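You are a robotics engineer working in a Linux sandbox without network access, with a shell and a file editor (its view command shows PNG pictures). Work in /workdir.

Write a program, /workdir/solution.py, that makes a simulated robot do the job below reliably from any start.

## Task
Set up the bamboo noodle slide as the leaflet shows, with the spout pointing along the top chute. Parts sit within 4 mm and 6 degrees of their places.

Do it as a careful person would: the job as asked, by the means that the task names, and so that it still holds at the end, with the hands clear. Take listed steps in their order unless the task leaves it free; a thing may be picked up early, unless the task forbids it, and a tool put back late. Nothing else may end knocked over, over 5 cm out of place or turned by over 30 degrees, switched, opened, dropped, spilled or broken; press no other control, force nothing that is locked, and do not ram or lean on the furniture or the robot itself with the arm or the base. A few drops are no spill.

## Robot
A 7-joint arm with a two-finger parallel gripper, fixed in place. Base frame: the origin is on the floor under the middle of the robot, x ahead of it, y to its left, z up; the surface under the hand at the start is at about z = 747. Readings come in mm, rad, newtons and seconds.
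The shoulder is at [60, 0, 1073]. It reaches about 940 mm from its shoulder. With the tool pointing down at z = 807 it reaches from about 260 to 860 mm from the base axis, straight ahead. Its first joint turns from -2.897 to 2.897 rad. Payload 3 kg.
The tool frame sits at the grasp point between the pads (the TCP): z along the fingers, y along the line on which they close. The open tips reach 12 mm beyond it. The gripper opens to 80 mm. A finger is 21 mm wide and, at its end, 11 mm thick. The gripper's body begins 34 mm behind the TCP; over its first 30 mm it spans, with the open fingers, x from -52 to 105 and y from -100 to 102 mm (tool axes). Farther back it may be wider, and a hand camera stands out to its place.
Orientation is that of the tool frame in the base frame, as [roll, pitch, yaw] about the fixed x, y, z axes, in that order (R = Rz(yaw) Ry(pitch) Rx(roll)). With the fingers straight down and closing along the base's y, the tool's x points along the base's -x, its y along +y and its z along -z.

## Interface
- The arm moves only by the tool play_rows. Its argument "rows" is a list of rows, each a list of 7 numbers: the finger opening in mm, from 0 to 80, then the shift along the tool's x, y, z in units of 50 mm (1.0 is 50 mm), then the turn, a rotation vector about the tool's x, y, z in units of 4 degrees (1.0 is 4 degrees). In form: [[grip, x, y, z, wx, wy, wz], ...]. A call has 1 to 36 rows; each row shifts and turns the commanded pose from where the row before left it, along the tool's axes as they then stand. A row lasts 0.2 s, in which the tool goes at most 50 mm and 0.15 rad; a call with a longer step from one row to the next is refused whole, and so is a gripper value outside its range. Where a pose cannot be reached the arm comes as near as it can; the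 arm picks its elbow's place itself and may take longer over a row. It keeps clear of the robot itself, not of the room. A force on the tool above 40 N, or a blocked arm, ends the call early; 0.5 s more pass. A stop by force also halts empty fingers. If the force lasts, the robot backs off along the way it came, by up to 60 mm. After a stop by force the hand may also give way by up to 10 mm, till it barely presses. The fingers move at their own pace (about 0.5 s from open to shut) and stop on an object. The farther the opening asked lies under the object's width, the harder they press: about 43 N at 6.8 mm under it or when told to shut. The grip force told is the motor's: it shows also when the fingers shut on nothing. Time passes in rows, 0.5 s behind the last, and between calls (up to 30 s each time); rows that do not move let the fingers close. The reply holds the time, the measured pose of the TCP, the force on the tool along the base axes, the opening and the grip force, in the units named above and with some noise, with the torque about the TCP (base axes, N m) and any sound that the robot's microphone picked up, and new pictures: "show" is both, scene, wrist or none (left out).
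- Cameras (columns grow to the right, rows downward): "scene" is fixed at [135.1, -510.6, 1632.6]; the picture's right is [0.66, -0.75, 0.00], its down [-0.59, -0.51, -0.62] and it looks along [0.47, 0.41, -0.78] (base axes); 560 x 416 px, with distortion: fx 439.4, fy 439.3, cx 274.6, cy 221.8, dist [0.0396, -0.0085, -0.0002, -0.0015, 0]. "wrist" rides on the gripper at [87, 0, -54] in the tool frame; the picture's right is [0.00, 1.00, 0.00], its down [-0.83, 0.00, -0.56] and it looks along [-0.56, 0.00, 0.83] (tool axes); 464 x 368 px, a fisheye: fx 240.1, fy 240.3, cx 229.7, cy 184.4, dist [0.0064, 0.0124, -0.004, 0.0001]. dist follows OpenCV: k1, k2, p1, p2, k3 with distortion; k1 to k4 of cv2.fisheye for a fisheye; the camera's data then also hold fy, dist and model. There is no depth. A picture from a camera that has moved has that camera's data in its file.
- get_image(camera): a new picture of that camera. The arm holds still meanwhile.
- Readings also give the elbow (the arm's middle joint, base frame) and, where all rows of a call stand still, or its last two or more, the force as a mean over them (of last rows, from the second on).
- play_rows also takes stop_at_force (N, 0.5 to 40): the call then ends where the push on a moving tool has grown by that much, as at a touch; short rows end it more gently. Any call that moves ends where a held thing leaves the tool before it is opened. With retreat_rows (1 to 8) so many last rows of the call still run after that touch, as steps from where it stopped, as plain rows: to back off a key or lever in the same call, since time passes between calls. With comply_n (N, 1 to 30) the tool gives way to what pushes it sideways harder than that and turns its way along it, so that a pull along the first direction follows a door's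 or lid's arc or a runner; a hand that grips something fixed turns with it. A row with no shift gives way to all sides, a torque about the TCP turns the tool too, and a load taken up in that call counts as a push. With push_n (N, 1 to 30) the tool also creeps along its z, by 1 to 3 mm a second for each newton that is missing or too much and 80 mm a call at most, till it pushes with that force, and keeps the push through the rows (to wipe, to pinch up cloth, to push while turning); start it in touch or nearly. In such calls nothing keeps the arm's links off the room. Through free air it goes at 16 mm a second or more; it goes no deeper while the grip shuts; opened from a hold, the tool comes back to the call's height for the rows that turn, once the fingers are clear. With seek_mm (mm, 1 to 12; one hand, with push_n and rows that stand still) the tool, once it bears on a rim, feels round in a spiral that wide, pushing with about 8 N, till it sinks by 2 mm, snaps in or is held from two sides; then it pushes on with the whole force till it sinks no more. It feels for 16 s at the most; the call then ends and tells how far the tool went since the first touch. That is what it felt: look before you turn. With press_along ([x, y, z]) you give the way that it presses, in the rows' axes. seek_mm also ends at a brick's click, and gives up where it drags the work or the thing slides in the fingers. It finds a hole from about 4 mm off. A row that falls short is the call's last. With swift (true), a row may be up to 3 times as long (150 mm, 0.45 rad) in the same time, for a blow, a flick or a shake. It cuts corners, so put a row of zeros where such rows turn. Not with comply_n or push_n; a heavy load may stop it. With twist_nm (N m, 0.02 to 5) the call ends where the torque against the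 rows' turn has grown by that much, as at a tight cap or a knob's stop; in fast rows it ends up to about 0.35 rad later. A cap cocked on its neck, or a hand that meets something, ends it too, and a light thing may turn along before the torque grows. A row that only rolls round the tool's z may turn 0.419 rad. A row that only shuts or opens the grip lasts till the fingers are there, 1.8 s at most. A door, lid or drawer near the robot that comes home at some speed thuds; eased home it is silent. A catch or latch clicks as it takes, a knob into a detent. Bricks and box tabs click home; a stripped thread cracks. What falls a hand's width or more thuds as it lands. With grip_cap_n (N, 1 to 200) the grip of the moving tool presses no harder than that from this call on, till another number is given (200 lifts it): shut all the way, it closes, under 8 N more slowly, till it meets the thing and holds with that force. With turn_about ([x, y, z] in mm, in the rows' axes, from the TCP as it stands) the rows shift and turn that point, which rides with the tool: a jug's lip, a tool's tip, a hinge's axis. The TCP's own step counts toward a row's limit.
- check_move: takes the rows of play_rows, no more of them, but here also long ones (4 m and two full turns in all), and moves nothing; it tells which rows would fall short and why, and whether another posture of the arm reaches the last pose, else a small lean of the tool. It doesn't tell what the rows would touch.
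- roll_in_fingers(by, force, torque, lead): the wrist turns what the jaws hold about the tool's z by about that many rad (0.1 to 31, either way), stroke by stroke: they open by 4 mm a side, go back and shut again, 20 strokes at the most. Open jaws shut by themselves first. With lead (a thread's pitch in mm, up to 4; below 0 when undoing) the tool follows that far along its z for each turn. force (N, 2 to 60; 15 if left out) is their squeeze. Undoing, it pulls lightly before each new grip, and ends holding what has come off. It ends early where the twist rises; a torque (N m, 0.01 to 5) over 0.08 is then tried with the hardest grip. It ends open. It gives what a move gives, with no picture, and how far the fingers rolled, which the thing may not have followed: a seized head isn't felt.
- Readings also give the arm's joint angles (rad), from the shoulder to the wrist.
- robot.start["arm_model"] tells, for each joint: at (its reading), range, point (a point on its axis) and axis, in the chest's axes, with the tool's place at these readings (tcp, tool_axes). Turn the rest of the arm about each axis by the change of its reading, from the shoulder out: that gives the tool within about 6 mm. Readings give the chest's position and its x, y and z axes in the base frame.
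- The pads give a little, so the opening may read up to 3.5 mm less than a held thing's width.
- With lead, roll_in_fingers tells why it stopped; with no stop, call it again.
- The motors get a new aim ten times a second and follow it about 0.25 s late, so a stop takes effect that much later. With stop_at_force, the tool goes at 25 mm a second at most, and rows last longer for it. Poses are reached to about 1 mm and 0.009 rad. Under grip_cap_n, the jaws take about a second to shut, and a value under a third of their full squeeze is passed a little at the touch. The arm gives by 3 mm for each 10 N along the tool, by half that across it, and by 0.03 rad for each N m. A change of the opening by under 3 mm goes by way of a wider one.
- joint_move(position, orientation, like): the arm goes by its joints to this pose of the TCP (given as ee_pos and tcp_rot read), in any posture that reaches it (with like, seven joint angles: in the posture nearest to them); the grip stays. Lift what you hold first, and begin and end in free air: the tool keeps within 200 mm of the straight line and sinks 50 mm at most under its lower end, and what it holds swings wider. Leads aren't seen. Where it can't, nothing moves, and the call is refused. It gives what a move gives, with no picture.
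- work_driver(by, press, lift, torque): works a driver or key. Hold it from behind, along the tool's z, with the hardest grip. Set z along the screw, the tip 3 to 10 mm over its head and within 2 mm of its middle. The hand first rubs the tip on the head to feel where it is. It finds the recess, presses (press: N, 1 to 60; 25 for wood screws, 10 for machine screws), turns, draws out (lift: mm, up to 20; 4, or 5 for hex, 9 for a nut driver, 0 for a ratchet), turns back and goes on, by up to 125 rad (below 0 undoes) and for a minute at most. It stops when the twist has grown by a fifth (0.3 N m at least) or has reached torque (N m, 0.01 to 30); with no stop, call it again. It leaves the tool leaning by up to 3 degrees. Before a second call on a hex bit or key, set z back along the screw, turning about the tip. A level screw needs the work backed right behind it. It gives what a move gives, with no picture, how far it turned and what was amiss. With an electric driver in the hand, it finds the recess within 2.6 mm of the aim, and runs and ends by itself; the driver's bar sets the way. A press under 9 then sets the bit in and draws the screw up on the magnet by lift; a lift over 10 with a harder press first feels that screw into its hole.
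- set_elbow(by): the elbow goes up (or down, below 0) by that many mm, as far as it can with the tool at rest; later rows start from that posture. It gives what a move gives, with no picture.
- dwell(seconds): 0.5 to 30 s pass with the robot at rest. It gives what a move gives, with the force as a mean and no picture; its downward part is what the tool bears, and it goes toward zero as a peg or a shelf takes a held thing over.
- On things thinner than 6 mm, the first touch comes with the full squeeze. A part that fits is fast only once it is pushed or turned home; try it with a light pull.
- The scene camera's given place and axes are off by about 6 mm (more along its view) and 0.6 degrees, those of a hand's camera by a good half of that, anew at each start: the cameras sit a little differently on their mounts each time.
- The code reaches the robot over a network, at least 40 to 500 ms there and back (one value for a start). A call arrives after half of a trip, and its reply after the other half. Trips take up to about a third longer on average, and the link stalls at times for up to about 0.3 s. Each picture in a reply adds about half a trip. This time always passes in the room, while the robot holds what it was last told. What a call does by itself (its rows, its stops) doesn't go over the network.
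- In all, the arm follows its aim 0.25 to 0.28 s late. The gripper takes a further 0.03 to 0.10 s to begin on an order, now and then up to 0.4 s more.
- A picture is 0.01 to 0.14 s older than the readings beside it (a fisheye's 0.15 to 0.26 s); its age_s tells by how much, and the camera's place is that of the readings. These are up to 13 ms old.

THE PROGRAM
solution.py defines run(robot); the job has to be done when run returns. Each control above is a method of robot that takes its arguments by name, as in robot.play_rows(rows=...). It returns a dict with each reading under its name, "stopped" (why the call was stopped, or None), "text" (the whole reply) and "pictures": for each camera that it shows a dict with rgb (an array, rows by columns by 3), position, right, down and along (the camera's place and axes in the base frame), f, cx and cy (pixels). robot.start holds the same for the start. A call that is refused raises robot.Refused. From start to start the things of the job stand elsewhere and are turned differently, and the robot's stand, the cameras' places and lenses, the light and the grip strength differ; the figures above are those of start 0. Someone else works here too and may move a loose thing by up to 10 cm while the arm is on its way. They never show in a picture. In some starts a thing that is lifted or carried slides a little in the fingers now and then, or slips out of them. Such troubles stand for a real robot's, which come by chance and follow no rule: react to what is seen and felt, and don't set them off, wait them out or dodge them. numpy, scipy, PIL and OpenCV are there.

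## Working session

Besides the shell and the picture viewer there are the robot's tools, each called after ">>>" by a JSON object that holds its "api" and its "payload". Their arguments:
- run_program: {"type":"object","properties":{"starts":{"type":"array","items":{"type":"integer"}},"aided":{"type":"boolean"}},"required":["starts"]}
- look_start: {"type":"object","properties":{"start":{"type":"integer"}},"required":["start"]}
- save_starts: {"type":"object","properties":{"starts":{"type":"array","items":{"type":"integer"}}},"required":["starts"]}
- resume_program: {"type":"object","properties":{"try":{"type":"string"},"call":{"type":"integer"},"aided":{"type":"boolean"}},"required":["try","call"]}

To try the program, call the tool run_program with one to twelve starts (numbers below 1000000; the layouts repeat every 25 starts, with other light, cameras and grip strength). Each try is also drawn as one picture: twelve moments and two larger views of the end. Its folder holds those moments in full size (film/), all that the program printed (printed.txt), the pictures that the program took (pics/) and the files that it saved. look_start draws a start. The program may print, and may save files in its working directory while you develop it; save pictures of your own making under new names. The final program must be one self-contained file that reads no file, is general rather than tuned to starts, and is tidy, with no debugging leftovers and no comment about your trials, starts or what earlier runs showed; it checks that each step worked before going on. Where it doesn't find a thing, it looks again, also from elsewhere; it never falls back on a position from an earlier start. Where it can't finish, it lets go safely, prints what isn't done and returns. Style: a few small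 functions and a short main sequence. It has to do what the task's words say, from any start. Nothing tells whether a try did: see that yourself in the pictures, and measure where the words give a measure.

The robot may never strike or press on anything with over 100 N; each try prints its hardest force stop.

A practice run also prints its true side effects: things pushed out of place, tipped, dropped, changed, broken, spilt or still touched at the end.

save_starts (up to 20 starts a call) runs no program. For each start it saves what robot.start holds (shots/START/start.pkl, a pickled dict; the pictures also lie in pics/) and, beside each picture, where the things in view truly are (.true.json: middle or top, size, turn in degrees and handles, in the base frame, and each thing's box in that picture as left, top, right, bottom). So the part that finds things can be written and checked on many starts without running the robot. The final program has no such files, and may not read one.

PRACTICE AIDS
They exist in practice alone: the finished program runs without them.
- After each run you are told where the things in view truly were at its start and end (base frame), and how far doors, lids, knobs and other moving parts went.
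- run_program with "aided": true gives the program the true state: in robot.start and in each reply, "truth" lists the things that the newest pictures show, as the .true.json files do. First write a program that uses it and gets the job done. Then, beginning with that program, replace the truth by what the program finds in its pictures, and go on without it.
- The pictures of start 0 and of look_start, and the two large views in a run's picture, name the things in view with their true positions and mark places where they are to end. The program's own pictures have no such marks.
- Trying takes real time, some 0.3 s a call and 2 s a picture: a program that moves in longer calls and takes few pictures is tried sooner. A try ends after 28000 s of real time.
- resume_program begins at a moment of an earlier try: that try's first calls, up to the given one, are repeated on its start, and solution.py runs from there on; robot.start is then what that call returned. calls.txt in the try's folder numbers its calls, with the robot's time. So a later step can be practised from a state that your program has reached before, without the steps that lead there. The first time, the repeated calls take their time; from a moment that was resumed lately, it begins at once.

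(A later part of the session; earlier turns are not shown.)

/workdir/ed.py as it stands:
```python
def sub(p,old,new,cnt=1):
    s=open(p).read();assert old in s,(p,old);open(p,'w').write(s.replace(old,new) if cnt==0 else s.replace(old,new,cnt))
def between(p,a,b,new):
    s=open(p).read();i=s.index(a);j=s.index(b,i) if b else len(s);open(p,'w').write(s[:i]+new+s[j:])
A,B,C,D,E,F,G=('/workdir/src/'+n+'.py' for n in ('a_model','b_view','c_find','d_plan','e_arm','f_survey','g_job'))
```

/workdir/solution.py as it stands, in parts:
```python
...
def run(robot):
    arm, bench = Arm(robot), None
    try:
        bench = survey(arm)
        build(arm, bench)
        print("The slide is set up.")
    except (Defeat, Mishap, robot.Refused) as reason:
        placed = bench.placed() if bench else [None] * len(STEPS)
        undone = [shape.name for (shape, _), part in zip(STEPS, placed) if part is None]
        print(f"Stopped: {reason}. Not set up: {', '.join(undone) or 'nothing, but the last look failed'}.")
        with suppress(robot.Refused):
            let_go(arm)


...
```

```bash
cd /workdir && cat src/e_arm.py src/f_survey.py
```

```text
# ---------------------------------------------------------------- the arm

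SHUT = 0.8  # the opening of fingers that hold nothing


class Mishap(Exception):
    """A move didn't go as planned."""


class Defeat(Exception):
    """The job can't be finished."""


class Arm:
    def __init__(self, robot):
        self.robot, self.reading, self.camera = robot, robot.start, Camera()
        self.aim, self.opening, self.load = self.T, 80.0, None

    @property
    def T(self):
        return tool_pose(self.reading)

    @property
    def width(self):
        return self.reading["gripper_width"]

    def play(self, poses, still=0, show=None, **options):
        """Goes through the poses, and tells why it was stopped if it was."""
        path = [self.aim, *poses]
        steps = [untwist(inv(a) @ b) for a, b in zip(path, poses)] + [np.zeros(6)] * still
        rows = [[float(v) for v in (self.opening, *s[:3] / 50, *s[3:] / (4 * DEG))] for s in steps]
        while rows:
            batch, rows = rows[:36], rows[36:]
            self.reading = self.robot.play_rows(rows=batch, **options, **({"show": show} if show and not rows else {}))
            if self.reading["stopped"] or "push_n" in options or "comply_n" in options:
                self.aim = self.T
                return self.reading["stopped"]
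        self.aim = self.steadied(path[-1])
        return None

    def steadied(self, aim):
        """The commanded pose isn't told: it is reckoned from the rows and drawn towards the readings."""
        off = untwist(inv(aim) @ self.T)
        shares = [max(0.3, 1 - lag / (norm(part) + 1e-9)) for part, lag in ((off[:3], 1.0), (off[3:], 0.007))]
        return aim @ twist(off * np.repeat(shares, 3))

    def line(self, goal, step):
        shift, turn = goal[:3, 3] - self.aim[:3, 3], untwist(inv(self.aim) @ goal)[3:]
        n = int(max(norm(shift), norm(turn) * 300) / step) + 1
        return [shifted(self.aim @ twist(np.r_[0, 0, 0, turn * i / n]), shift * i / n) for i in range(1, n + 1)]

    def follow(self, poses, **options):
        """A move through free air."""
        why = self.play(poses, **options)
        if why:
            raise Mishap(why)

    def move(self, goal, step=30.0, **options):
        self.follow(self.line(goal, step), **options)

    def look(self, goal=None, step=30.0, **options):
        """Moves straight to the goal, if there is one, and takes a picture at rest."""
        self.follow([] if goal is None else self.line(goal, step), still=2, show="wrist", **options)
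        return View(self.reading, "wrist", self.camera)

    def cross(self, goal, things, extent=None):
        """Goes up and across to above the goal, if there is a free way, which may begin above a limit of the arm."""
        solids = HAND + fingers(max(self.width, self.opening)) + (self.load.solids() if self.load else [])
        for rise in (0, 60, 120):
            start = shifted(self.aim, UP * rise)
            way = route(start, goal, solids, cloud(things), self.load, extent)
            if way:
                self.follow(self.line(start, 30) + way if rise else way)
                return True
        return False

    def jaws(self, opening):
        self.opening = opening
        self.play([], still=1)


# ---------------------------------------------------------------- looking round

CAMERA_AT, CLEAR_SIGHT = np.array([87.0, 0, -54]), np.array([-0.41, 0, 0.91])
ABOVE_ALL = TABLE_Z + 300
FAINT, FAIR, CLEAR = 0.27, 0.42, 0.65  # shares of an outline that the pictures bear out
# Spots in the board's frame and how the hand is turned for each: a first round, and a second from elsewhere.
ROUNDS = [[(-380, -20, 0), (-450, 120, 50), (-230, 250, -50), (-100, 220, 0), (80, 240, 40), (100, 220, 0),
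           (400, 130, -50), (400, -30, 30)],
          [(520, 50, 100), (250, 250, -60), (0, 0, 90), (-100, 350, 10), (-400, 330, -30), (-540, 0, -60),
           (-300, 0, 110)]]
LEANS_IN_SLOT = [pose(yaw=yaw * DEG, pitch=lean * DEG)
                 for lean, step in ((0, 360), (8, 60), (16, 20)) for yaw in range(0, 360, step)]
ON_SPOUT = 18  # degrees that the spout dips when its cup lies on the table
OVER_BOARD = [(60, 0, 100), (-60, 0, -80)]
KIT = [TALLEST, TALL, TALL, SHORT, SHORT, TUB, SIEVE, SPOUT_CUP, CUP, CUP,
       LONG_CHUTE, LONG_CHUTE, SHORT_CHUTE, SHORTEST, SHORTEST]


def sits(part, target):
    """Whether a part is in its place; a round one may be turned any way."""
    off = inv(target) @ part.T
    turn = norm(untwist(off)[3:]) if part.shape in TURN_MATTERS else angle_between(off[:3, 2], UP)
    return norm(apply(off, part.shape.middle) - part.shape.middle) < 4.5 and turn < 4 * DEG


class Bench:
    """What is known to stand on the table."""

    def __init__(self, board):
        self.board, self.fixtures, self.parts, self.lost = board, [board], [], []
        self.extent, self.slots = None, []

    def things(self, *without):
        return [t for t in self.fixtures + self.parts if t not in without]

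    def placed(self):
        """For each of the leaflet's steps, the part that sits in its place, or None."""
        known = [t for t in self.parts if t not in self.lost]
        return [next((t for t in known if t.shape is shape and sits(t, self.board.T @ spot)), None)
                for shape, spot in STEPS]

    def missing(self):
        have = Counter(t.shape for t in self.parts)
        return [shape for i, shape in enumerate(KIT) if KIT[:i].count(shape) >= have[shape]]

    def lose(self, part):
        if part not in self.lost:
            self.lost.append(part)

    def follow_board(self, views):
        """The board is loose: moves it, with all that sits in it, to where the pictures show it."""
        seen = fit(self.board, views, self.things(self.board), STANDING, (5, 3, 2, 1))
        if seen.count > 40 and seen.support < FAINT:
            elsewhere = find_board(views[0], self.board.T[:2, 3], (130, 130))
            seen = elsewhere if elsewhere.count > 150 and elsewhere.support > FAIR else seen
        if seen.count < 60 or seen.support < FAINT:
            return self.board.T
        change = on_table(seen.thing.T) @ inv(self.board.T)
        for thing in [self.board, *filter(None, self.placed())]:
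            thing.T = change @ thing.T
        return seen.thing.T


def viewpoint(spot, turn, lowest, slant, things):
    """A tool pose with a clear sight of a spot, turned and slanted (degrees) as far as the arm allows."""
    for share, height, lean in product((1, 0.6, 0.3), np.arange(lowest, 1250, 30), (-15, 0, 15, 30, -30)):
        T = hand_pose((0, 0, 0), np.arctan2(spot[1], spot[0]) + share * turn * DEG, (slant + lean) * DEG)
        eye, ray = apply(T, CAMERA_AT), apply(T, CLEAR_SIGHT)
        T[:3, 3] = spot - eye + ray * (height + eye[2] - spot[2]) / ray[2]
        if ease(T) > 20 and hand_room([T], 80, cloud(things))[0] > 22:
            return T
    return None


def look_at(arm, spots, things, lowest=ABOVE_ALL, slant=0):
    """Pictures of the spots, each given with the hand's turn, as far as the arm gets there."""
    arm.opening = 80.0
    stands = [viewpoint(spot, turn, lowest, slant, things) for spot, turn in spots]
    return [arm.look(T) for T in stands if T is not None and arm.cross(T, things)]


def spots_of(board, spots):
    return [(apply(board.T, (x, y, 0)), turn) for x, y, turn in spots]


def whole_chart(board, views):
    return Chart(views, board.T @ pose((0, 100, 0)), 680, 380)


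def locate_board(arm):
    """The board from the scene camera, then from the hand's."""
    scene = View(arm.robot.start, "scene", Camera())
    for turn in (0, 70, -70):
        rough = find_board(scene, (420, 200), (450, 550))
        spot = rough.thing.T[:3, 3] if rough.support > FAIR else apply(pose(yaw=turn * DEG / 2), (550, 0, TABLE_Z))
        views = look_at(arm, [(spot, turn)], [Thing(BOARD, pose(spot))])
        near = best_of(find_board(view, spot[:2], (300, 300)) for view in views)
        if near.support > CLEAR:
            learn_tint(near.thing, views)
            return near.thing, views
        scene = View({**arm.reading, **arm.robot.get_image(camera="scene")}, "scene", Camera())
    raise Defeat("the board wasn't found")


def holder_of(posts):
    """The holder lies under the row of longer posts."""
    feet = np.array([p.T[:2, 3] for p in posts])
    a, b = max(product(feet, feet), key=lambda ends: norm(ends[0] - ends[1]))
    return Thing(HOLDER, pose((*(a + b) / 2, TABLE_Z), np.arctan2(*(b - a)[::-1])))


def extent_of(bench, views):
    """The outline of the table, or, if its edges aren't clear, of what stands on it."""
    guesses = [Thing(TABLE, bench.board.T @ pose(yaw=turn * DEG) @ pose((0, 190, 0))) for turn in range(-6, 7, 3)]
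    table = best_of(fit(guess, views, reaches=(40, 20, 10, 5)) for guess in guesses)
    points = table.thing.points() if table.support > FAIR else cloud(bench.things())
    return cv2.convexHull(points[:, :2].astype(np.float32))


def survey(arm):
    """Finds the board, the leaflet and every part, and learns the camera's errors on the way."""
    board, views = locate_board(arm)
    bench = Bench(board)
    for spots in ROUNDS:
        views += look_at(arm, spots_of(board, spots), [board])
        calibrate(board, views)
        learn_tint(board, views)
        chart = whole_chart(board, views)
        bench.fixtures, bench.parts = [board], []
        for shape in [LEAFLET] + KIT:
            found = search(chart, shape, bench.things(), [pose(UP * HOLDER_FLOOR * (shape in POSTS[1:]))])
            if found.support > FAINT:
                (bench.fixtures if shape is LEAFLET else bench.parts).append(found.thing)
        if not bench.missing() and len(bench.fixtures) > 1:
            break
    else:
        raise Defeat("not found: " + (", ".join(shape.name for shape in bench.missing()) or "leaflet"))
    close = look_at(arm, spots_of(board, OVER_BOARD), bench.things(), 890)
    calibrate(board, views + close, bench.things(board), reaches=(4, 2, 1.5, 1, 1))
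    for part in bench.parts:
        part.T = fit(part, best_views(part, views, bench.things(part)), bench.things(part), reaches=(3, 2, 1)).thing.T
    holder = holder_of([t for t in bench.parts if t.shape in POSTS[1:]])
    bench.fixtures.append(holder)
    bench.extent, bench.slots = extent_of(bench, views), [holder.T @ slot for slot in HOLDER_SLOTS]
    return bench


def refit(part, views, bench):
    others, play = bench.things(part), UPRIGHT if angle_between(part.T[:3, 2], UP) < DEG else LEANING
    return fit(part, best_views(part, views, others), others, play, (6, 4, 2, 1))


def review(bench, views):
    """Notes as lost the parts that the pictures should show and don't."""
    if not views:
        raise Mishap("no free way to look round")
    bench.follow_board(best_views(bench.board, views, []))
    socketed = [part for part, (_, spot) in zip(bench.placed(), STEPS) if spot[2, 3] == SOCKET_FLOOR]
    for part in bench.parts:
        near = [view for view in views if norm(view.T[:3, 3] - part.middle()) < 420]
        if near and part not in bench.lost + socketed:
            seen = refit(part, near, bench)
            if seen.count > 100 and (seen.support < FAINT or norm(seen.thing.middle() - part.middle()) > 5):
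                bench.lose(part)


def resting(shape, turn, level=0.0):
    """The pose of a turned part whose middle is over the origin and whose lowest point is at a level."""
    T = turn @ pose(-shape.middle)
    return shifted(T, UP * (level - apply(T, shape.points)[:, 2].min()))


def rests(shape, levels, tilts, rolls=(0,)):
    """Poses in which a part is rolled and tilted by those angles (degrees) and rests at one of the levels."""
    return [resting(shape, pose(pitch=tilt * DEG, roll=roll * DEG), level)
            for tilt, roll, level in product(tilts, rolls, levels)]


def usual_rests(shape):
    """Standing or on its side, on the table or the board."""
    levels = [0, BOARD_THICK]
    if shape is SPOUT_CUP:
        return rests(shape, levels, [0]) + rests(shape, levels, [ON_SPOUT], [-90, 90])
    return rests(shape, levels, [0, 90] if can_roll(shape) else [0], [0, -90, 90] if shape in CHUTES else [0])


def odd_rests(shape):
    """A fallen part may lean on something or lie on top of it."""
    if shape in CHUTES:
        return rests(shape, [4, 28, 54], [-24, -11, 0, 11, 24], [-125, -90, -60, -30, 0, 30, 60, 90, 125, 180])
    levels, tips = [2, 16, 32, 50], [0, 20, 45, 68, 80, 90, 100, 112, 180] if can_roll(shape) else [0, 14, 28, 42]
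    if shape is SPOUT_CUP:
        return rests(shape, levels, [0], tips + [-tip for tip in tips[1:-1]])
    return rests(shape, levels, tips)


def vacant(T, things):
    return all(norm(t.T[:3, 3] - T[:3, 3]) > 15 or t.shape is HOLDER for t in things)


def in_sockets(bench, part, views):
    """Fits of a part in the empty places that would take it. In the holder's wide slots a post may lean."""
    shape, others = part.shape, bench.things(*bench.lost)
    spots = [(bench.board.T @ spot, [np.eye(4)], UPRIGHT) for kind, spot in STEPS
             if kind is shape or kind in POSTS and shape in POSTS]
    if shape in POSTS:
        spots += [(slot, LEANS_IN_SLOT, ANYHOW) for slot in bench.slots]
    for T, leans, play in spots:
        if vacant(T, others):
            near = best_views(Thing(shape, T), views, others)
            rough = best_of(fit(Thing(shape, T @ lean), near, others, play, (8, 4)) for lean in leans)
            seen = fit(rough.thing, near, others, play, (8, 6, 5, 4, 3, 2, 1))
            if seen.count > 60 and norm((seen.thing.T - T)[:3, 3]) < 15:
                yield seen


def look_round(arm, bench, part, spot, turns):
    spots = [(np.r_[spot[:2], TABLE_Z], turn) for turn in turns]
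    return look_at(arm, spots, bench.things(*bench.lost), TABLE_Z + max(240, part.shape.height + 70), 15)


def find_near(arm, bench, part, spot):
    """Looks round a spot from three sides for a lost part, and tells whether it is there."""
    views = look_round(arm, bench, part, spot, (0, 75, -75))
    if not views:
        return False
    review(bench, views)
    chart, others = Chart(views, pose((*spot[:2], TABLE_Z)), 220, 220), bench.things(*bench.lost)
    seen = search(chart, part.shape, others, usual_rests(part.shape), ANYHOW)
    seen = best_of([seen, *in_sockets(bench, part, views)])
    if seen.support < CLEAR:
        seen = best_of([seen, search(chart, part.shape, others, odd_rests(part.shape), ANYHOW)])
    if FAINT < seen.support < CLEAR:
        views += look_round(arm, bench, part, seen.thing.middle(), (-40, 40))
        seen = jostle(seen.thing, views, others)
    if seen.support < FAIR:
        return False
    T = seen.thing.T
    part.T = pose(T[:3, 3], heading(T)) if angle_between(T[:3, 2], UP) < 4 * DEG else T
    bench.lost.remove(part)
    return True


def find_again(arm, bench, part):
    """Looks for a lost part where it was last, then all over the table, then from elsewhere."""
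    if find_near(arm, bench, part, part.middle()):
        return
    views = []
    for spots in ROUNDS:
        views += look_at(arm, spots_of(bench.board, spots), bench.things(*bench.lost))
        review(bench, views)
        chart, others = whole_chart(bench.board, views), bench.things(*bench.lost)
        guess = search(chart, part.shape, others, usual_rests(part.shape), ANYHOW)
        if guess.thing and find_near(arm, bench, part, guess.thing.middle()):
            return
    raise Defeat(f"the {part.shape.name} wasn't found")
```

```bash
cd /workdir && sed -n 1,60p src/a_model.py; cat build.py; grep -n "#" src/a_model.py src/b_view.py src/c_find.py
```

```text
"""Sets up the bamboo noodle slide in the leaflet's order.

Parts are found by fitting their outlines to the hand camera's pictures. Each is gripped where the
hand has room, measured in the fingers, fed into its place by touch and looked at again.
Lengths are in mm, angles in rad, and a pose is a 4 x 4 matrix in the base frame.
"""
from collections import Counter, namedtuple
from contextlib import suppress
from dataclasses import dataclass
from functools import cache
from itertools import chain as one_after_another, islice, product

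import cv2
import numpy as np
from numpy.linalg import inv, norm
from scipy.spatial import KDTree
from scipy.spatial.transform import Rotation

# ---------------------------------------------------------------- geometry

UP = np.array([0.0, 0.0, 1.0])
DEG = np.pi / 180


def pose(at=(0, 0, 0), yaw=0.0, pitch=0.0, roll=0.0):
    T = np.eye(4)
    T[:3, :3] = Rotation.from_euler("xyz", [roll, pitch, yaw]).as_matrix()
    T[:3, 3] = at
    return T


def twist(six):
    """The pose made of a shift and a rotation vector."""
    T = pose(six[:3])
    T[:3, :3] = Rotation.from_rotvec(six[3:]).as_matrix()
    return T


def untwist(T):
    return np.r_[T[:3, 3], Rotation.from_matrix(T[:3, :3]).as_rotvec()]


def shifted(T, by):
    out = T.copy()
    out[..., :3, 3] += by
    return out


def apply(T, points):
    return np.asarray(points, float) @ T[:3, :3].T + T[:3, 3]


def unit(v):
    return v / (norm(v, axis=-1, keepdims=True) + 1e-9)


def heading(T):
    return np.arctan2(T[1, 0], T[0, 0])


import sys,glob
parts=[open(f).read() for f in sorted(glob.glob('/workdir/src/*.py'))]
for f in sys.argv[1:]:
    parts.append('\n\n'+open('/workdir/'+f).read().replace("exec(open('/workdir/spies.py').read()) if False else None\nSPIES\n",open('/workdir/spies.py').read()))
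open('/workdir/solution.py','w').write(''.join(parts))
compile(''.join(parts),'solution.py','exec')
src/a_model.py:19:# ---------------------------------------------------------------- geometry
src/a_model.py:79:# A solid is a box, cut down to the space between two cylinders about its own z axis.
src/a_model.py:131:# ---------------------------------------------------------------- the things
src/a_model.py:133:# Colours as log(green / red), log(blue / green), both taken against the board's, with their
src/a_model.py:134:# spreads, and whether such a face may also end where it gets darker, or lighter.
src/a_model.py:306:# The leaflet's steps: the part, its place on the board, its height over the sockets' floor and its turn.
src/b_view.py:3:# ---------------------------------------------------------------- pictures
src/c_find.py:3:# ---------------------------------------------------------------- finding things
```

```bash
cd /workdir && python - <<'EOF'
from ed import *
sub(G,"    except (Defeat, Mishap, robot.Refused) as reason:\n","    except Exception as reason:  # whatever ends the job, the hand lets go and tells what is left\n")
EOF
python build.py && awk 'length>120' solution.py | wc -l; wc -l solution.py; python -m pyflakes solution.py 2>&1 | head; grep -n -i "truth\|pickle\|open(\|debug\|start 0\|trial" solution.py; tail -14 solution.py; rm -rf src_043; cp -r src src_043; df -h /workdir | tail -1
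```

```text
0
1701 solution.py
python3.13: No module named pyflakes
645:    trials = [fit(Thing(thing.shape, thing.T @ T), views, others, play, (4, 2)) for T in lookalikes(thing)]
646:    return fit(best_of(trials).thing, views, others, play, (3, 2, 1))


def run(robot):
    arm, bench = Arm(robot), None
    try:
        bench = survey(arm)
        build(arm, bench)
        print("The slide is set up.")
    except Exception as reason:  # whatever ends the job, the hand lets go and tells what is left
        placed = bench.placed() if bench else [None] * len(STEPS)
        undone = [shape.name for (shape, _), part in zip(STEPS, placed) if part is None]
        print(f"Stopped: {reason}. Not set up: {', '.join(undone) or 'nothing, but the last look failed'}.")
        with suppress(robot.Refused):
            let_go(arm)
/dev/vda        252G  4.8G   77G   6% /
```

```bash
cd /workdir && sed -i 's/    trials = \[fit(Thing(thing.shape, thing.T @ T)/    fits = [fit(Thing(thing.shape, thing.T @ T)/; s/best_of(trials)/best_of(fits)/' src/c_find.py && python build.py && sed -n 640,648p solution.py && rm -rf src_043 && cp -r src src_043 && python t18.py 3
```

```text
    return [pose(UP * z) @ T for T in flips for z in ((-12, -6, 0, 6, 12) if lies(thing) else [0])]


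def settle(thing, views, others, play):
    """The best fit near a rough pose."""
    fits = [fit(Thing(thing.shape, thing.T @ T), views, others, play, (4, 2)) for T in lookalikes(thing)]
    return fit(best_of(fits).thing, views, others, play, (3, 2, 1))


3 15 s park tallest:30/-0 | park short chute:11/-11/r-25
```

>>> {"api": "run_program", "payload": {"starts": [232,233,234,235,236,237,238,239,240,241]}}

```text
start 232: the program ran to its end; ended at 710 s after 282 calls; force stops 0; side effects: none; picture: runs/043_start232/film.png
truly, at the start (base frame, mm): socket board middle [370.0, 456.0, 760.0], turned -47.0 degrees; shortest bamboo post middle [580.0, 671.0, 782.0], turned 98.0 degrees; shortest bamboo post middle [483.0, 678.0, 782.0], turned 105.0 degrees; short bamboo post middle [496.0, 567.0, 809.0], turned -45.0 degrees; short bamboo post middle [615.0, 448.0, 809.0], turned -45.0 degrees; tall bamboo post middle [378.0, 686.0, 832.0], turned -45.0 degrees; tall bamboo post middle [536.0, 527.0, 832.0], turned -45.0 degrees; tallest bamboo post middle [457.0, 607.0, 857.0], turned -45.0 degrees; long bamboo chute middle [200.0, 646.0, 777.0], turned 48.0 degrees; short bamboo chute middle [141.0, 700.0, 776.0], turned -137.0 degrees; long bamboo chute middle [39.0, 797.0, 777.0], turned -168.0 degrees; bamboo dipping cup middle [662.0, 136.0, 774.0], turned 139.0 degrees; bamboo dipping cup middle [741.0, 118.0, 774.0], turned -134.0 degrees; bamboo spout cup middle [803.0, 200.0, 786.0], turned -47.0 degrees; small cedar tub middle [519.0, 173.0, 772.0], turned 73.0 degrees; woven noodle sieve middle [638.0, 282.0, 768.0], turned 17.0 degrees
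truly, at the end (base frame, mm): socket board middle [370.0, 456.0, 760.0], turned -47.0 degrees; shortest bamboo post middle [387.0, 336.0, 790.0], turned -151.0 degrees; shortest bamboo post middle [305.0, 423.0, 790.0], turned 104.0 degrees; short bamboo post middle [458.0, 340.0, 813.0], turned -55.0 degrees; short bamboo post middle [516.0, 395.0, 813.0], turned -65.0 degrees; tall bamboo post middle [465.0, 464.0, 836.0], turned -53.0 degrees; tall bamboo post middle [384.0, 552.0, 836.0], turned -34.0 degrees; tallest bamboo post middle [309.0, 632.0, 861.0], turned -24.0 degrees; long bamboo chute middle [425.0, 507.0, 935.0], turned -47.0 degrees; short bamboo chute middle [487.0, 367.0, 888.0], turned -137.0 degrees; long bamboo chute middle [347.0, 379.0, 843.0], turned 133.0 degrees; bamboo dipping cup middle [359.0, 473.0, 782.0], turned 149.0 degrees; bamboo dipping cup middle [412.0, 413.0, 782.0], turned -73.0 degrees; bamboo spout cup middle [322.0, 618.0, 994.0], turned -46.0 degrees; small cedar tub middle [246.0, 510.0, 780.0], turned 122.0 degrees; woven noodle sieve middle [245.0, 509.0, 798.0], turned 59.0 degrees
Trying again: the long chute doesn't stand as planned
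The slide is set up.

start 233: the program ran to its end; ended at 641 s after 244 calls; force stops 0; side effects: none; picture: runs/043_start233/film.png
truly, at the start (base frame, mm): socket board middle [364.0, 444.0, 760.0], turned -47.0 degrees; shortest bamboo post middle [498.0, 705.0, 782.0], turned 165.0 degrees; shortest bamboo post middle [559.0, 627.0, 782.0], turned 164.0 degrees; short bamboo post middle [474.0, 579.0, 809.0], turned -45.0 degrees; short bamboo post middle [592.0, 460.0, 809.0], turned -45.0 degrees; tall bamboo post middle [356.0, 699.0, 832.0], turned -45.0 degrees; tall bamboo post middle [513.0, 540.0, 832.0], turned -45.0 degrees; tallest bamboo post middle [434.0, 619.0, 857.0], turned -45.0 degrees; long bamboo chute middle [192.0, 635.0, 777.0], turned 46.0 degrees; short bamboo chute middle [73.0, 700.0, 776.0], turned 37.0 degrees; long bamboo chute middle [31.0, 843.0, 777.0], turned -149.0 degrees; bamboo dipping cup middle [585.0, 108.0, 774.0], turned -56.0 degrees; bamboo dipping cup middle [773.0, 105.0, 774.0], turned -44.0 degrees; bamboo spout cup middle [791.0, 224.0, 786.0], turned -33.0 degrees; small cedar tub middle [516.0, 197.0, 772.0], turned 128.0 degrees; woven noodle sieve middle [645.0, 288.0, 768.0], turned -123.0 degrees
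truly, at the end (base frame, mm): socket board middle [364.0, 444.0, 760.0], turned -47.0 degrees; shortest bamboo post middle [299.0, 411.0, 790.0], turned 25.0 degrees; shortest bamboo post middle [379.0, 323.0, 790.0], turned -16.0 degrees; short bamboo post middle [510.0, 381.0, 813.0], turned 174.0 degrees; short bamboo post middle [451.0, 327.0, 813.0], turned -5.0 degrees; tall bamboo post middle [378.0, 539.0, 836.0], turned -45.0 degrees; tall bamboo post middle [459.0, 451.0, 836.0], turned -45.0 degrees; tallest bamboo post middle [304.0, 621.0, 861.0], turned -35.0 degrees; long bamboo chute middle [420.0, 494.0, 935.0], turned -47.0 degrees; short bamboo chute middle [480.0, 354.0, 888.0], turned -138.0 degrees; long bamboo chute middle [340.0, 367.0, 843.0], turned 132.0 degrees; bamboo dipping cup middle [407.0, 401.0, 782.0], turned 4.0 degrees; bamboo dipping cup middle [352.0, 461.0, 782.0], turned -54.0 degrees; bamboo spout cup middle [317.0, 606.0, 994.0], turned -47.0 degrees; small cedar tub middle [238.0, 500.0, 780.0], turned 166.0 degrees; woven noodle sieve middle [237.0, 501.0, 798.0], turned -83.0 degrees
The slide is set up.

start 234: the program ran to its end; ended at 760 s after 280 calls; force stops 0; side effects: none; picture: runs/043_start234/film.png
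truly, at the start (base frame, mm): socket board middle [436.0, 441.0, 760.0], turned -42.0 degrees; shortest bamboo post middle [386.0, 798.0, 782.0], turned 90.0 degrees; shortest bamboo post middle [604.0, 635.0, 782.0], turned -17.0 degrees; short bamboo post middle [567.0, 567.0, 809.0], turned -45.0 degrees; short bamboo post middle [686.0, 448.0, 809.0], turned -45.0 degrees; tall bamboo post middle [448.0, 686.0, 832.0], turned -45.0 degrees; tall bamboo post middle [607.0, 527.0, 832.0], turned -45.0 degrees; tallest bamboo post middle [528.0, 607.0, 857.0], turned -45.0 degrees; long bamboo chute middle [274.0, 645.0, 777.0], turned 45.0 degrees; short bamboo chute middle [230.0, 701.0, 776.0], turned -131.0 degrees; long bamboo chute middle [178.0, 812.0, 777.0], turned 48.0 degrees; bamboo dipping cup middle [725.0, 24.0, 774.0], turned -94.0 degrees; bamboo dipping cup middle [824.0, 84.0, 774.0], turned -165.0 degrees; bamboo spout cup middle [806.0, 242.0, 786.0], turned 30.0 degrees; small cedar tub middle [625.0, 173.0, 772.0], turned 102.0 degrees; woven noodle sieve middle [711.0, 301.0, 768.0], turned -45.0 degrees
truly, at the end (base frame, mm): socket board middle [436.0, 441.0, 760.0], turned -42.0 degrees; shortest bamboo post middle [375.0, 403.0, 790.0], turned -170.0 degrees; shortest bamboo post middle [463.0, 322.0, 790.0], turned 33.0 degrees; short bamboo post middle [587.0, 392.0, 813.0], turned -75.0 degrees; short bamboo post middle [533.0, 332.0, 813.0], turned -45.0 degrees; tall bamboo post middle [442.0, 537.0, 836.0], turned -65.0 degrees; tall bamboo post middle [531.0, 456.0, 836.0], turned -45.0 degrees; tallest bamboo post middle [361.0, 611.0, 861.0], turned -34.0 degrees; long bamboo chute middle [487.0, 496.0, 935.0], turned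 -42.0 degrees; short bamboo chute middle [560.0, 361.0, 888.0], turned -132.0 degrees; long bamboo chute middle [418.0, 363.0, 843.0], turned 138.0 degrees; bamboo dipping cup middle [482.0, 403.0, 782.0], turned -75.0 degrees; bamboo dipping cup middle [423.0, 457.0, 782.0], turned -144.0 degrees; bamboo spout cup middle [374.0, 598.0, 994.0], turned -42.0 degrees; small cedar tub middle [307.0, 484.0, 780.0], turned 152.0 degrees; woven noodle sieve middle [306.0, 485.0, 798.0], turned -78.0 degrees
Trying again: the sieve isn't where it was
The slide is set up.

start 235: the program ran to its end; ended at 741 s after 284 calls; force stops 0; side effects: none; picture: runs/043_start235/film.png
truly, at the start (base frame, mm): socket board middle [355.0, 444.0, 760.0], turned -41.0 degrees; shortest bamboo post middle [426.0, 735.0, 782.0], turned 122.0 degrees; shortest bamboo post middle [623.0, 590.0, 782.0], turned 135.0 degrees; short bamboo post middle [497.0, 560.0, 809.0], turned -44.0 degrees; short bamboo post middle [617.0, 442.0, 809.0], turned -44.0 degrees; tall bamboo post middle [377.0, 677.0, 832.0], turned -44.0 degrees; tall bamboo post middle [537.0, 521.0, 832.0], turned -44.0 degrees; tallest bamboo post middle [457.0, 599.0, 857.0], turned -44.0 degrees; long bamboo chute middle [187.0, 642.0, 777.0], turned 48.0 degrees; short bamboo chute middle [77.0, 793.0, 776.0], turned 28.0 degrees; long bamboo chute middle [152.0, 719.0, 777.0], turned -132.0 degrees; bamboo dipping cup middle [762.0, 324.0, 774.0], turned 47.0 degrees; bamboo dipping cup middle [632.0, 33.0, 774.0], turned 41.0 degrees; bamboo spout cup middle [541.0, 217.0, 786.0], turned 72.0 degrees; small cedar tub middle [782.0, 136.0, 772.0], turned 118.0 degrees; woven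 noodle sieve middle [643.0, 291.0, 768.0], turned -41.0 degrees
truly, at the end (base frame, mm): socket board middle [355.0, 444.0, 760.0], turned -41.0 degrees; shortest bamboo post middle [384.0, 326.0, 790.0], turned -128.0 degrees; shortest bamboo post middle [293.0, 405.0, 790.0], turned 15.0 degrees; short bamboo post middle [507.0, 397.0, 813.0], turned -104.0 degrees; short bamboo post middle [454.0, 337.0, 813.0], turned -14.0 degrees; tall bamboo post middle [449.0, 461.0, 836.0], turned -63.0 degrees; tall bamboo post middle [359.0, 540.0, 836.0], turned -33.0 degrees; tallest bamboo post middle [276.0, 613.0, 861.0], turned -33.0 degrees; long bamboo chute middle [405.0, 500.0, 935.0], turned -41.0 degrees; short bamboo chute middle [480.0, 366.0, 888.0], turned -132.0 degrees; long bamboo chute middle [338.0, 366.0, 843.0], turned 139.0 degrees; bamboo dipping cup middle [341.0, 459.0, 782.0], turned 48.0 degrees; bamboo dipping cup middle [402.0, 407.0, 782.0], turned 121.0 degrees; bamboo spout cup middle [290.0, 601.0, 994.0], turned -41.0 degrees; small cedar tub middle [225.0, 485.0, 780.0], turned 178.0 degrees; woven noodle sieve middle [224.0, 485.0, 798.0], turned 1.0 degrees
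The slide is set up.

start 236: the program ran to its end; ended at 919 s after 331 calls; force stops 0; side effects: none; picture: runs/043_start236/film.png
truly, at the start (base frame, mm): socket board middle [317.0, 389.0, 760.0], turned -45.0 degrees; shortest bamboo post middle [360.0, 789.0, 782.0], turned 176.0 degrees; shortest bamboo post middle [522.0, 566.0, 782.0], turned -168.0 degrees; short bamboo post middle [450.0, 520.0, 809.0], turned -49.0 degrees; short bamboo post middle [560.0, 393.0, 809.0], turned -49.0 degrees; tall bamboo post middle [339.0, 646.0, 832.0], turned -49.0 degrees; tall bamboo post middle [486.0, 477.0, 832.0], turned -49.0 degrees; tallest bamboo post middle [413.0, 562.0, 857.0], turned -49.0 degrees; long bamboo chute middle [153.0, 609.0, 777.0], turned 46.0 degrees; short bamboo chute middle [87.0, 655.0, 776.0], turned -139.0 degrees; long bamboo chute middle [77.0, 843.0, 777.0], turned -108.0 degrees; bamboo dipping cup middle [649.0, -32.0, 774.0], turned -16.0 degrees; bamboo dipping cup middle [653.0, 116.0, 774.0], turned -104.0 degrees; bamboo spout cup middle [744.0, 205.0, 786.0], turned 98.0 degrees; small cedar tub middle [506.0, 164.0, 772.0], turned 14.0 degrees; woven noodle sieve middle [655.0, 344.0, 768.0], turned -45.0 degrees
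truly, at the end (base frame, mm): socket board middle [317.0, 389.0, 760.0], turned -45.0 degrees; short bamboo post middle [409.0, 276.0, 813.0], turned -69.0 degrees; short bamboo post middle [465.0, 333.0, 813.0], turned -68.0 degrees; tall bamboo post middle [412.0, 400.0, 836.0], turned -70.0 degrees; tall bamboo post middle [327.0, 484.0, 836.0], turned -28.0 degrees; tallest bamboo post middle [249.0, 562.0, 861.0], turned -29.0 degrees; long bamboo chute middle [370.0, 443.0, 935.0], turned -45.0 degrees; short bamboo chute middle [438.0, 304.0, 888.0], turned -135.0 degrees; long bamboo chute middle [296.0, 312.0, 843.0], turned 135.0 degrees; bamboo dipping cup middle [361.0, 348.0, 782.0], turned 64.0 degrees; bamboo dipping cup middle [304.0, 404.0, 782.0], turned -95.0 degrees; bamboo spout cup middle [263.0, 549.0, 994.0], turned -44.0 degrees; small cedar tub middle [190.0, 438.0, 780.0], turned 64.0 degrees; woven noodle sieve middle [189.0, 437.0, 798.0], turned 20.0 degrees; post holder middle [450.0, 520.0, 757.0], turned -49.0 degrees
Trying again: stopped in row 7: the held thing left the tool; the commanded pose is now the measured one
Trying again: stopped in row 9: the held thing left the tool; the commanded pose is now the measured one
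Trying again: no room to set the shortest post down
The slide is set up.

start 237: the program ran to its end; ended at 846 s after 293 calls; force stops 0; side effects: none; picture: runs/043_start237/film.png
truly, at the start (base frame, mm): socket board middle [394.0, 399.0, 760.0], turned -48.0 degrees; shortest bamboo post middle [632.0, 561.0, 782.0], turned -24.0 degrees; shortest bamboo post middle [536.0, 717.0, 782.0], turned -8.0 degrees; short bamboo post middle [527.0, 519.0, 809.0], turned -47.0 degrees; short bamboo post middle [641.0, 396.0, 809.0], turned -47.0 degrees; tall bamboo post middle [413.0, 642.0, 832.0], turned -47.0 degrees; tall bamboo post middle [565.0, 478.0, 832.0], turned -47.0 degrees; tallest bamboo post middle [489.0, 560.0, 857.0], turned -47.0 degrees; long bamboo chute middle [226.0, 609.0, 777.0], turned 47.0 degrees; short bamboo chute middle [171.0, 691.0, 776.0], turned -142.0 degrees; long bamboo chute middle [143.0, 793.0, 777.0], turned -142.0 degrees; bamboo dipping cup middle [662.0, 20.0, 774.0], turned 144.0 degrees; bamboo dipping cup middle [680.0, 231.0, 774.0], turned 36.0 degrees; bamboo spout cup middle [854.0, 181.0, 786.0], turned -97.0 degrees; small cedar tub middle [591.0, 131.0, 772.0], turned 59.0 degrees; woven noodle sieve middle [776.0, 63.0, 768.0], turned -52.0 degrees
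truly, at the end (base frame, mm): socket board middle [394.0, 399.0, 760.0], turned -48.0 degrees; shortest bamboo post middle [408.0, 278.0, 790.0], turned 32.0 degrees; short bamboo post middle [539.0, 335.0, 813.0], turned 162.0 degrees; short bamboo post middle [479.0, 281.0, 813.0], turned -17.0 degrees; tall bamboo post middle [489.0, 405.0, 836.0], turned -66.0 degrees; tall bamboo post middle [409.0, 494.0, 836.0], turned -6.0 degrees; tallest bamboo post middle [336.0, 576.0, 861.0], turned -36.0 degrees; long bamboo chute middle [450.0, 449.0, 935.0], turned -48.0 degrees; short bamboo chute middle [509.0, 308.0, 888.0], turned -138.0 degrees; long bamboo chute middle [368.0, 323.0, 843.0], turned 132.0 degrees; bamboo dipping cup middle [436.0, 356.0, 782.0], turned -146.0 degrees; bamboo dipping cup middle [382.0, 415.0, 782.0], turned 34.0 degrees; bamboo spout cup middle [348.0, 561.0, 994.0], turned -48.0 degrees; small cedar tub middle [269.0, 456.0, 780.0], turned 111.0 degrees; woven noodle sieve middle [269.0, 456.0, 798.0], turned 13.0 degrees; post holder middle [527.0, 519.0, 757.0], turned -47.0 degrees
Trying again: stopped in row 8: the held thing left the tool; the commanded pose is now the measured one
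The slide is set up.

start 238: the program ran to its end; ended at 633 s after 256 calls; force stops 0; side effects: none; picture: runs/043_start238/film.png
truly, at the start (base frame, mm): socket board middle [399.0, 415.0, 760.0], turned -49.0 degrees; shortest bamboo post middle [617.0, 523.0, 782.0], turned 93.0 degrees; shortest bamboo post middle [492.0, 683.0, 782.0], turned -46.0 degrees; short bamboo post middle [532.0, 532.0, 809.0], turned -45.0 degrees; short bamboo post middle [651.0, 413.0, 809.0], turned -45.0 degrees; tall bamboo post middle [413.0, 651.0, 832.0], turned -45.0 degrees; tall bamboo post middle [571.0, 492.0, 832.0], turned -45.0 degrees; tallest bamboo post middle [492.0, 571.0, 857.0], turned -45.0 degrees; long bamboo chute middle [254.0, 641.0, 777.0], turned 45.0 degrees; short bamboo chute middle [218.0, 716.0, 776.0], turned -127.0 degrees; long bamboo chute middle [99.0, 749.0, 777.0], turned -136.0 degrees; bamboo dipping cup middle [887.0, 155.0, 774.0], turned 159.0 degrees; bamboo dipping cup middle [605.0, 234.0, 774.0], turned 43.0 degrees; bamboo spout cup middle [590.0, 117.0, 786.0], turned -122.0 degrees; small cedar tub middle [658.0, 35.0, 772.0], turned 136.0 degrees; woven noodle sieve middle [737.0, 175.0, 768.0], turned -125.0 degrees
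truly, at the end (base frame, mm): socket board middle [399.0, 415.0, 760.0], turned -49.0 degrees; shortest bamboo post middle [411.0, 294.0, 790.0], turned -47.0 degrees; shortest bamboo post middle [332.0, 385.0, 790.0], turned -6.0 degrees; short bamboo post middle [542.0, 348.0, 813.0], turned -75.0 degrees; short bamboo post middle [482.0, 295.0, 813.0], turned -45.0 degrees; tall bamboo post middle [494.0, 419.0, 836.0], turned -65.0 degrees; tall bamboo post middle [416.0, 510.0, 836.0], turned -24.0 degrees; tallest bamboo post middle [344.0, 593.0, 861.0], turned -35.0 degrees; long bamboo chute middle [455.0, 465.0, 935.0], turned -49.0 degrees; short bamboo chute middle [512.0, 321.0, 888.0], turned -139.0 degrees; long bamboo chute middle [372.0, 340.0, 843.0], turned 131.0 degrees; bamboo dipping cup middle [387.0, 433.0, 782.0], turned -35.0 degrees; bamboo dipping cup middle [440.0, 371.0, 782.0], turned 74.0 degrees; bamboo spout cup middle [356.0, 579.0, 994.0], turned -48.0 degrees; small cedar tub middle [276.0, 473.0, 780.0], turned -164.0 degrees; woven noodle sieve middle [276.0, 472.0, 798.0], turned -75.0 degrees
The slide is set up.

start 239: the program ran to its end; ended at 782 s after 272 calls; force stops 0; side effects: none; picture: runs/043_start239/film.png
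truly, at the start (base frame, mm): socket board middle [384.0, 445.0, 760.0], turned -47.0 degrees; shortest bamboo post middle [548.0, 614.0, 782.0], turned -155.0 degrees; shortest bamboo post middle [732.0, 385.0, 782.0], turned 64.0 degrees; short bamboo post middle [496.0, 567.0, 809.0], turned -45.0 degrees; short bamboo post middle [615.0, 448.0, 809.0], turned -45.0 degrees; tall bamboo post middle [378.0, 686.0, 832.0], turned -45.0 degrees; tall bamboo post middle [536.0, 527.0, 832.0], turned -45.0 degrees; tallest bamboo post middle [457.0, 607.0, 857.0], turned -45.0 degrees; long bamboo chute middle [198.0, 641.0, 777.0], turned 51.0 degrees; short bamboo chute middle [135.0, 717.0, 776.0], turned -138.0 degrees; long bamboo chute middle [76.0, 827.0, 777.0], turned 47.0 degrees; bamboo dipping cup middle [836.0, 201.0, 774.0], turned 97.0 degrees; bamboo dipping cup middle [634.0, 1.0, 774.0], turned 67.0 degrees; bamboo spout cup middle [690.0, 86.0, 786.0], turned 36.0 degrees; small cedar tub middle [543.0, 177.0, 772.0], turned 153.0 degrees; woven noodle sieve middle [657.0, 290.0, 768.0], turned 19.0 degrees
truly, at the end (base frame, mm): socket board middle [384.0, 445.0, 760.0], turned -47.0 degrees; shortest bamboo post middle [401.0, 324.0, 790.0], turned -165.0 degrees; shortest bamboo post middle [319.0, 411.0, 790.0], turned 124.0 degrees; short bamboo post middle [471.0, 328.0, 813.0], turned -55.0 degrees; short bamboo post middle [530.0, 383.0, 813.0], turned -65.0 degrees; tall bamboo post middle [479.0, 452.0, 836.0], turned -64.0 degrees; tall bamboo post middle [398.0, 539.0, 836.0], turned -35.0 degrees; tallest bamboo post middle [322.0, 620.0, 861.0], turned -35.0 degrees; long bamboo chute middle [439.0, 496.0, 935.0], turned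 -47.0 degrees; short bamboo chute middle [500.0, 356.0, 888.0], turned -137.0 degrees; long bamboo chute middle [360.0, 368.0, 843.0], turned 133.0 degrees; bamboo dipping cup middle [373.0, 460.0, 782.0], turned -163.0 degrees; bamboo dipping cup middle [427.0, 402.0, 782.0], turned 117.0 degrees; bamboo spout cup middle [334.0, 607.0, 994.0], turned -47.0 degrees; small cedar tub middle [259.0, 498.0, 780.0], turned -157.0 degrees; woven noodle sieve middle [259.0, 497.0, 798.0], turned 59.0 degrees
The slide is set up.

start 240: the program ran to its end; ended at 954 s after 277 calls; force stops 0; side effects: none; picture: runs/043_start240/film.png
truly, at the start (base frame, mm): socket board middle [439.0, 418.0, 760.0], turned -46.0 degrees; shortest bamboo post middle [415.0, 808.0, 782.0], turned -67.0 degrees; shortest bamboo post middle [740.0, 399.0, 782.0], turned -169.0 degrees; short bamboo post middle [553.0, 586.0, 809.0], turned -43.0 degrees; short bamboo post middle [676.0, 472.0, 809.0], turned -43.0 degrees; tall bamboo post middle [430.0, 701.0, 832.0], turned -43.0 degrees; tall bamboo post middle [594.0, 548.0, 832.0], turned -43.0 degrees; tallest bamboo post middle [512.0, 625.0, 857.0], turned -43.0 degrees; long bamboo chute middle [88.0, 809.0, 777.0], turned 43.0 degrees; short bamboo chute middle [217.0, 649.0, 776.0], turned -124.0 degrees; long bamboo chute middle [207.0, 823.0, 777.0], turned -136.0 degrees; bamboo dipping cup middle [760.0, 55.0, 774.0], turned -137.0 degrees; bamboo dipping cup middle [784.0, 159.0, 774.0], turned -28.0 degrees; bamboo spout cup middle [853.0, 288.0, 786.0], turned -125.0 degrees; small cedar tub middle [613.0, 184.0, 772.0], turned -132.0 degrees; woven noodle sieve middle [711.0, 301.0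, 768.0], turned -45.0 degrees
truly, at the end (base frame, mm): socket board middle [439.0, 418.0, 760.0], turned -46.0 degrees; shortest bamboo post middle [457.0, 297.0, 790.0], turned 23.0 degrees; shortest bamboo post middle [375.0, 384.0, 790.0], turned -137.0 degrees; short bamboo post middle [585.0, 358.0, 813.0], turned 167.0 degrees; short bamboo post middle [528.0, 302.0, 813.0], turned -13.0 degrees; tall bamboo post middle [451.0, 513.0, 836.0], turned -179.0 degrees; tall bamboo post middle [534.0, 426.0, 836.0], turned -42.0 degrees; tallest bamboo post middle [375.0, 592.0, 861.0], turned -31.0 degrees; long bamboo chute middle [416.0, 341.0, 843.0], turned 134.0 degrees; short bamboo chute middle [557.0, 330.0, 888.0], turned -136.0 degrees; long bamboo chute middle [493.0, 470.0, 935.0], turned -46.0 degrees; bamboo dipping cup middle [483.0, 376.0, 782.0], turned -127.0 degrees; bamboo dipping cup middle [428.0, 434.0, 782.0], turned -17.0 degrees; bamboo spout cup middle [389.0, 579.0, 994.0], turned -47.0 degrees; small cedar tub middle [314.0, 470.0, 780.0], turned -93.0 degrees; woven noodle sieve middle [314.0, 470.0, 798.0], turned -14.0 degrees
Trying again: the tall post isn't where it was
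The slide is set up.

start 241: the program ran to its end; ended at 654 s after 263 calls; force stops 0; side effects: none; picture: runs/043_start241/film.png
truly, at the start (base frame, mm): socket board middle [522.0, -47.0, 760.0], turned -92.0 degrees; shortest bamboo post middle [811.0, 7.0, 782.0], turned -89.0 degrees; shortest bamboo post middle [835.0, -71.0, 782.0], turned -29.0 degrees; short bamboo post middle [694.0, -49.0, 809.0], turned -91.0 degrees; short bamboo post middle [692.0, -217.0, 809.0], turned -91.0 degrees; tall bamboo post middle [697.0, 119.0, 832.0], turned -91.0 degrees; tall bamboo post middle [694.0, -105.0, 832.0], turned -91.0 degrees; tallest bamboo post middle [695.0, 7.0, 857.0], turned -91.0 degrees; long bamboo chute middle [541.0, 222.0, 777.0], turned 2.0 degrees; short bamboo chute middle [527.0, 319.0, 776.0], turned -5.0 degrees; long bamboo chute middle [631.0, 454.0, 777.0], turned 179.0 degrees; bamboo dipping cup middle [551.0, -600.0, 774.0], turned 96.0 degrees; bamboo dipping cup middle [490.0, -444.0, 774.0], turned 78.0 degrees; bamboo spout cup middle [683.0, -532.0, 786.0], turned 108.0 degrees; small cedar tub middle [507.0, -340.0, 772.0], turned -87.0 degrees; woven noodle sieve middle [716.0, -376.0, 768.0], turned -16.0 degrees
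truly, at the end (base frame, mm): socket board middle [522.0, -47.0, 760.0], turned -92.0 degrees; short bamboo post middle [583.0, -194.0, 813.0], turned -161.0 degrees; short bamboo post middle [503.0, -192.0, 813.0], turned -71.0 degrees; tall bamboo post middle [596.0, -109.0, 836.0], turned -111.0 degrees; tall bamboo post middle [599.0, 11.0, 836.0], turned -52.0 degrees; tallest bamboo post middle [602.0, 120.0, 861.0], turned -81.0 degrees; long bamboo chute middle [597.0, -50.0, 935.0], turned -92.0 degrees; short bamboo chute middle [542.0, -193.0, 888.0], turned 178.0 degrees; long bamboo chute middle [451.0, -85.0, 843.0], turned 88.0 degrees; bamboo dipping cup middle [524.0, -107.0, 782.0], turned 116.0 degrees; bamboo dipping cup middle [525.0, -27.0, 782.0], turned 99.0 degrees; bamboo spout cup middle [602.0, 101.0, 994.0], turned -91.0 degrees; small cedar tub middle [472.0, 79.0, 780.0], turned -40.0 degrees; woven noodle sieve middle [471.0, 80.0, 798.0], turned 26.0 degrees; post holder middle [694.0, -49.0, 757.0], turned -91.0 degrees
Trying again: the tub isn't where it was
The slide is set up.
```

```bash
cd /workdir; ls runs/043_start236 runs/043_start236/film; grep -rl "truly" runs/043_start236 | head; sed -n 300,314p src/a_model.py; cat t75.py; grep -n "left the tool" runs/043_start23[67]/calls.txt | cut -c1-260
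```

```text
runs/043_start236:
calls.txt
film
film.png
pics
printed.txt
solution.py

runs/043_start236/film:
00_0s.png
01_22s.png
02_82s.png
03_106s.png
04_154s.png
05_195s.png
06_281s.png
07_378s.png
08_528s.png
09_651s.png
10_858s.png
11_919s.png

PALM_SEEN = box((-23, -102, -55), (23, 102, -36))
HAND = [box((-23, -102, -55), (23, 102, -34)), box((-32, -102, -105), (32, 102, -55)),
        box((-53, -18, -92), (-20, 18, -45)), box((72, -14, -80), (108, 14, -40)), box((20, -6, -105), (90, 6, -60)),
        box((-44, -92, -150), (44, 92, -105)), tube(52, 0, -290, -105)]

# The leaflet's steps: the part, its place on the board, its height over the sockets' floor and its turn.
SOCKET_FLOOR = 8.0
STEPS = [(shape, pose((x, y, SOCKET_FLOOR + z), turn * DEG)) for shape, x, y, z, turn in (
    (TUB, -125, -55, 0, 0), (SIEVE, -125, -55, 22, 0), (CUP, -20, 3, 0, 0), (CUP, 60, 3, 0, 0),
    (SHORTEST, -20, -70, 0, 0), (SHORTEST, 100, -70, 0, 0), (SHORT, 145, -15, 0, 0), (SHORT, 145, 65, 0, 0),
    (TALL, 60, 75, 0, 0), (TALL, -60, 75, 0, 0), (TALLEST, -170, 75, 0, 0),
    (LONG_CHUTE, 40, -70, 58, 180), (SHORT_CHUTE, 145, 25, 104, -90), (LONG_CHUTE, 0, 75, 150, 0),
    (SPOUT_CUP, -170, 75, 200, 0))]
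import sys,glob,json,cv2,numpy as np
run=sys.argv[1];fs=sorted(glob.glob(f'/workdir/runs/{run}/pics/*_wrist.png'))
if len(sys.argv)==3:
    a,b=map(int,sys.argv[2].split(':'))
    for i,f in list(enumerate(fs))[a:b]:
        j=json.load(open(f[:-3]+'json'));print(i,np.round(j['position']),np.round(j['along'],2))
else:
    ims=[]
    for i in map(int,sys.argv[3:]):
        im=cv2.imread(fs[i])[::-1,::-1].copy();cv2.putText(im,str(i),(5,20),0,.7,(0,255,255),2);ims.append(im)
    nc=int(sys.argv[2])
    while len(ims)%nc: ims.append(ims[0]*0)
    cv2.imwrite('/workdir/v/a.png',np.vstack([np.hstack(ims[i:i+nc]) for i in range(0,len(ims),nc)]))
```

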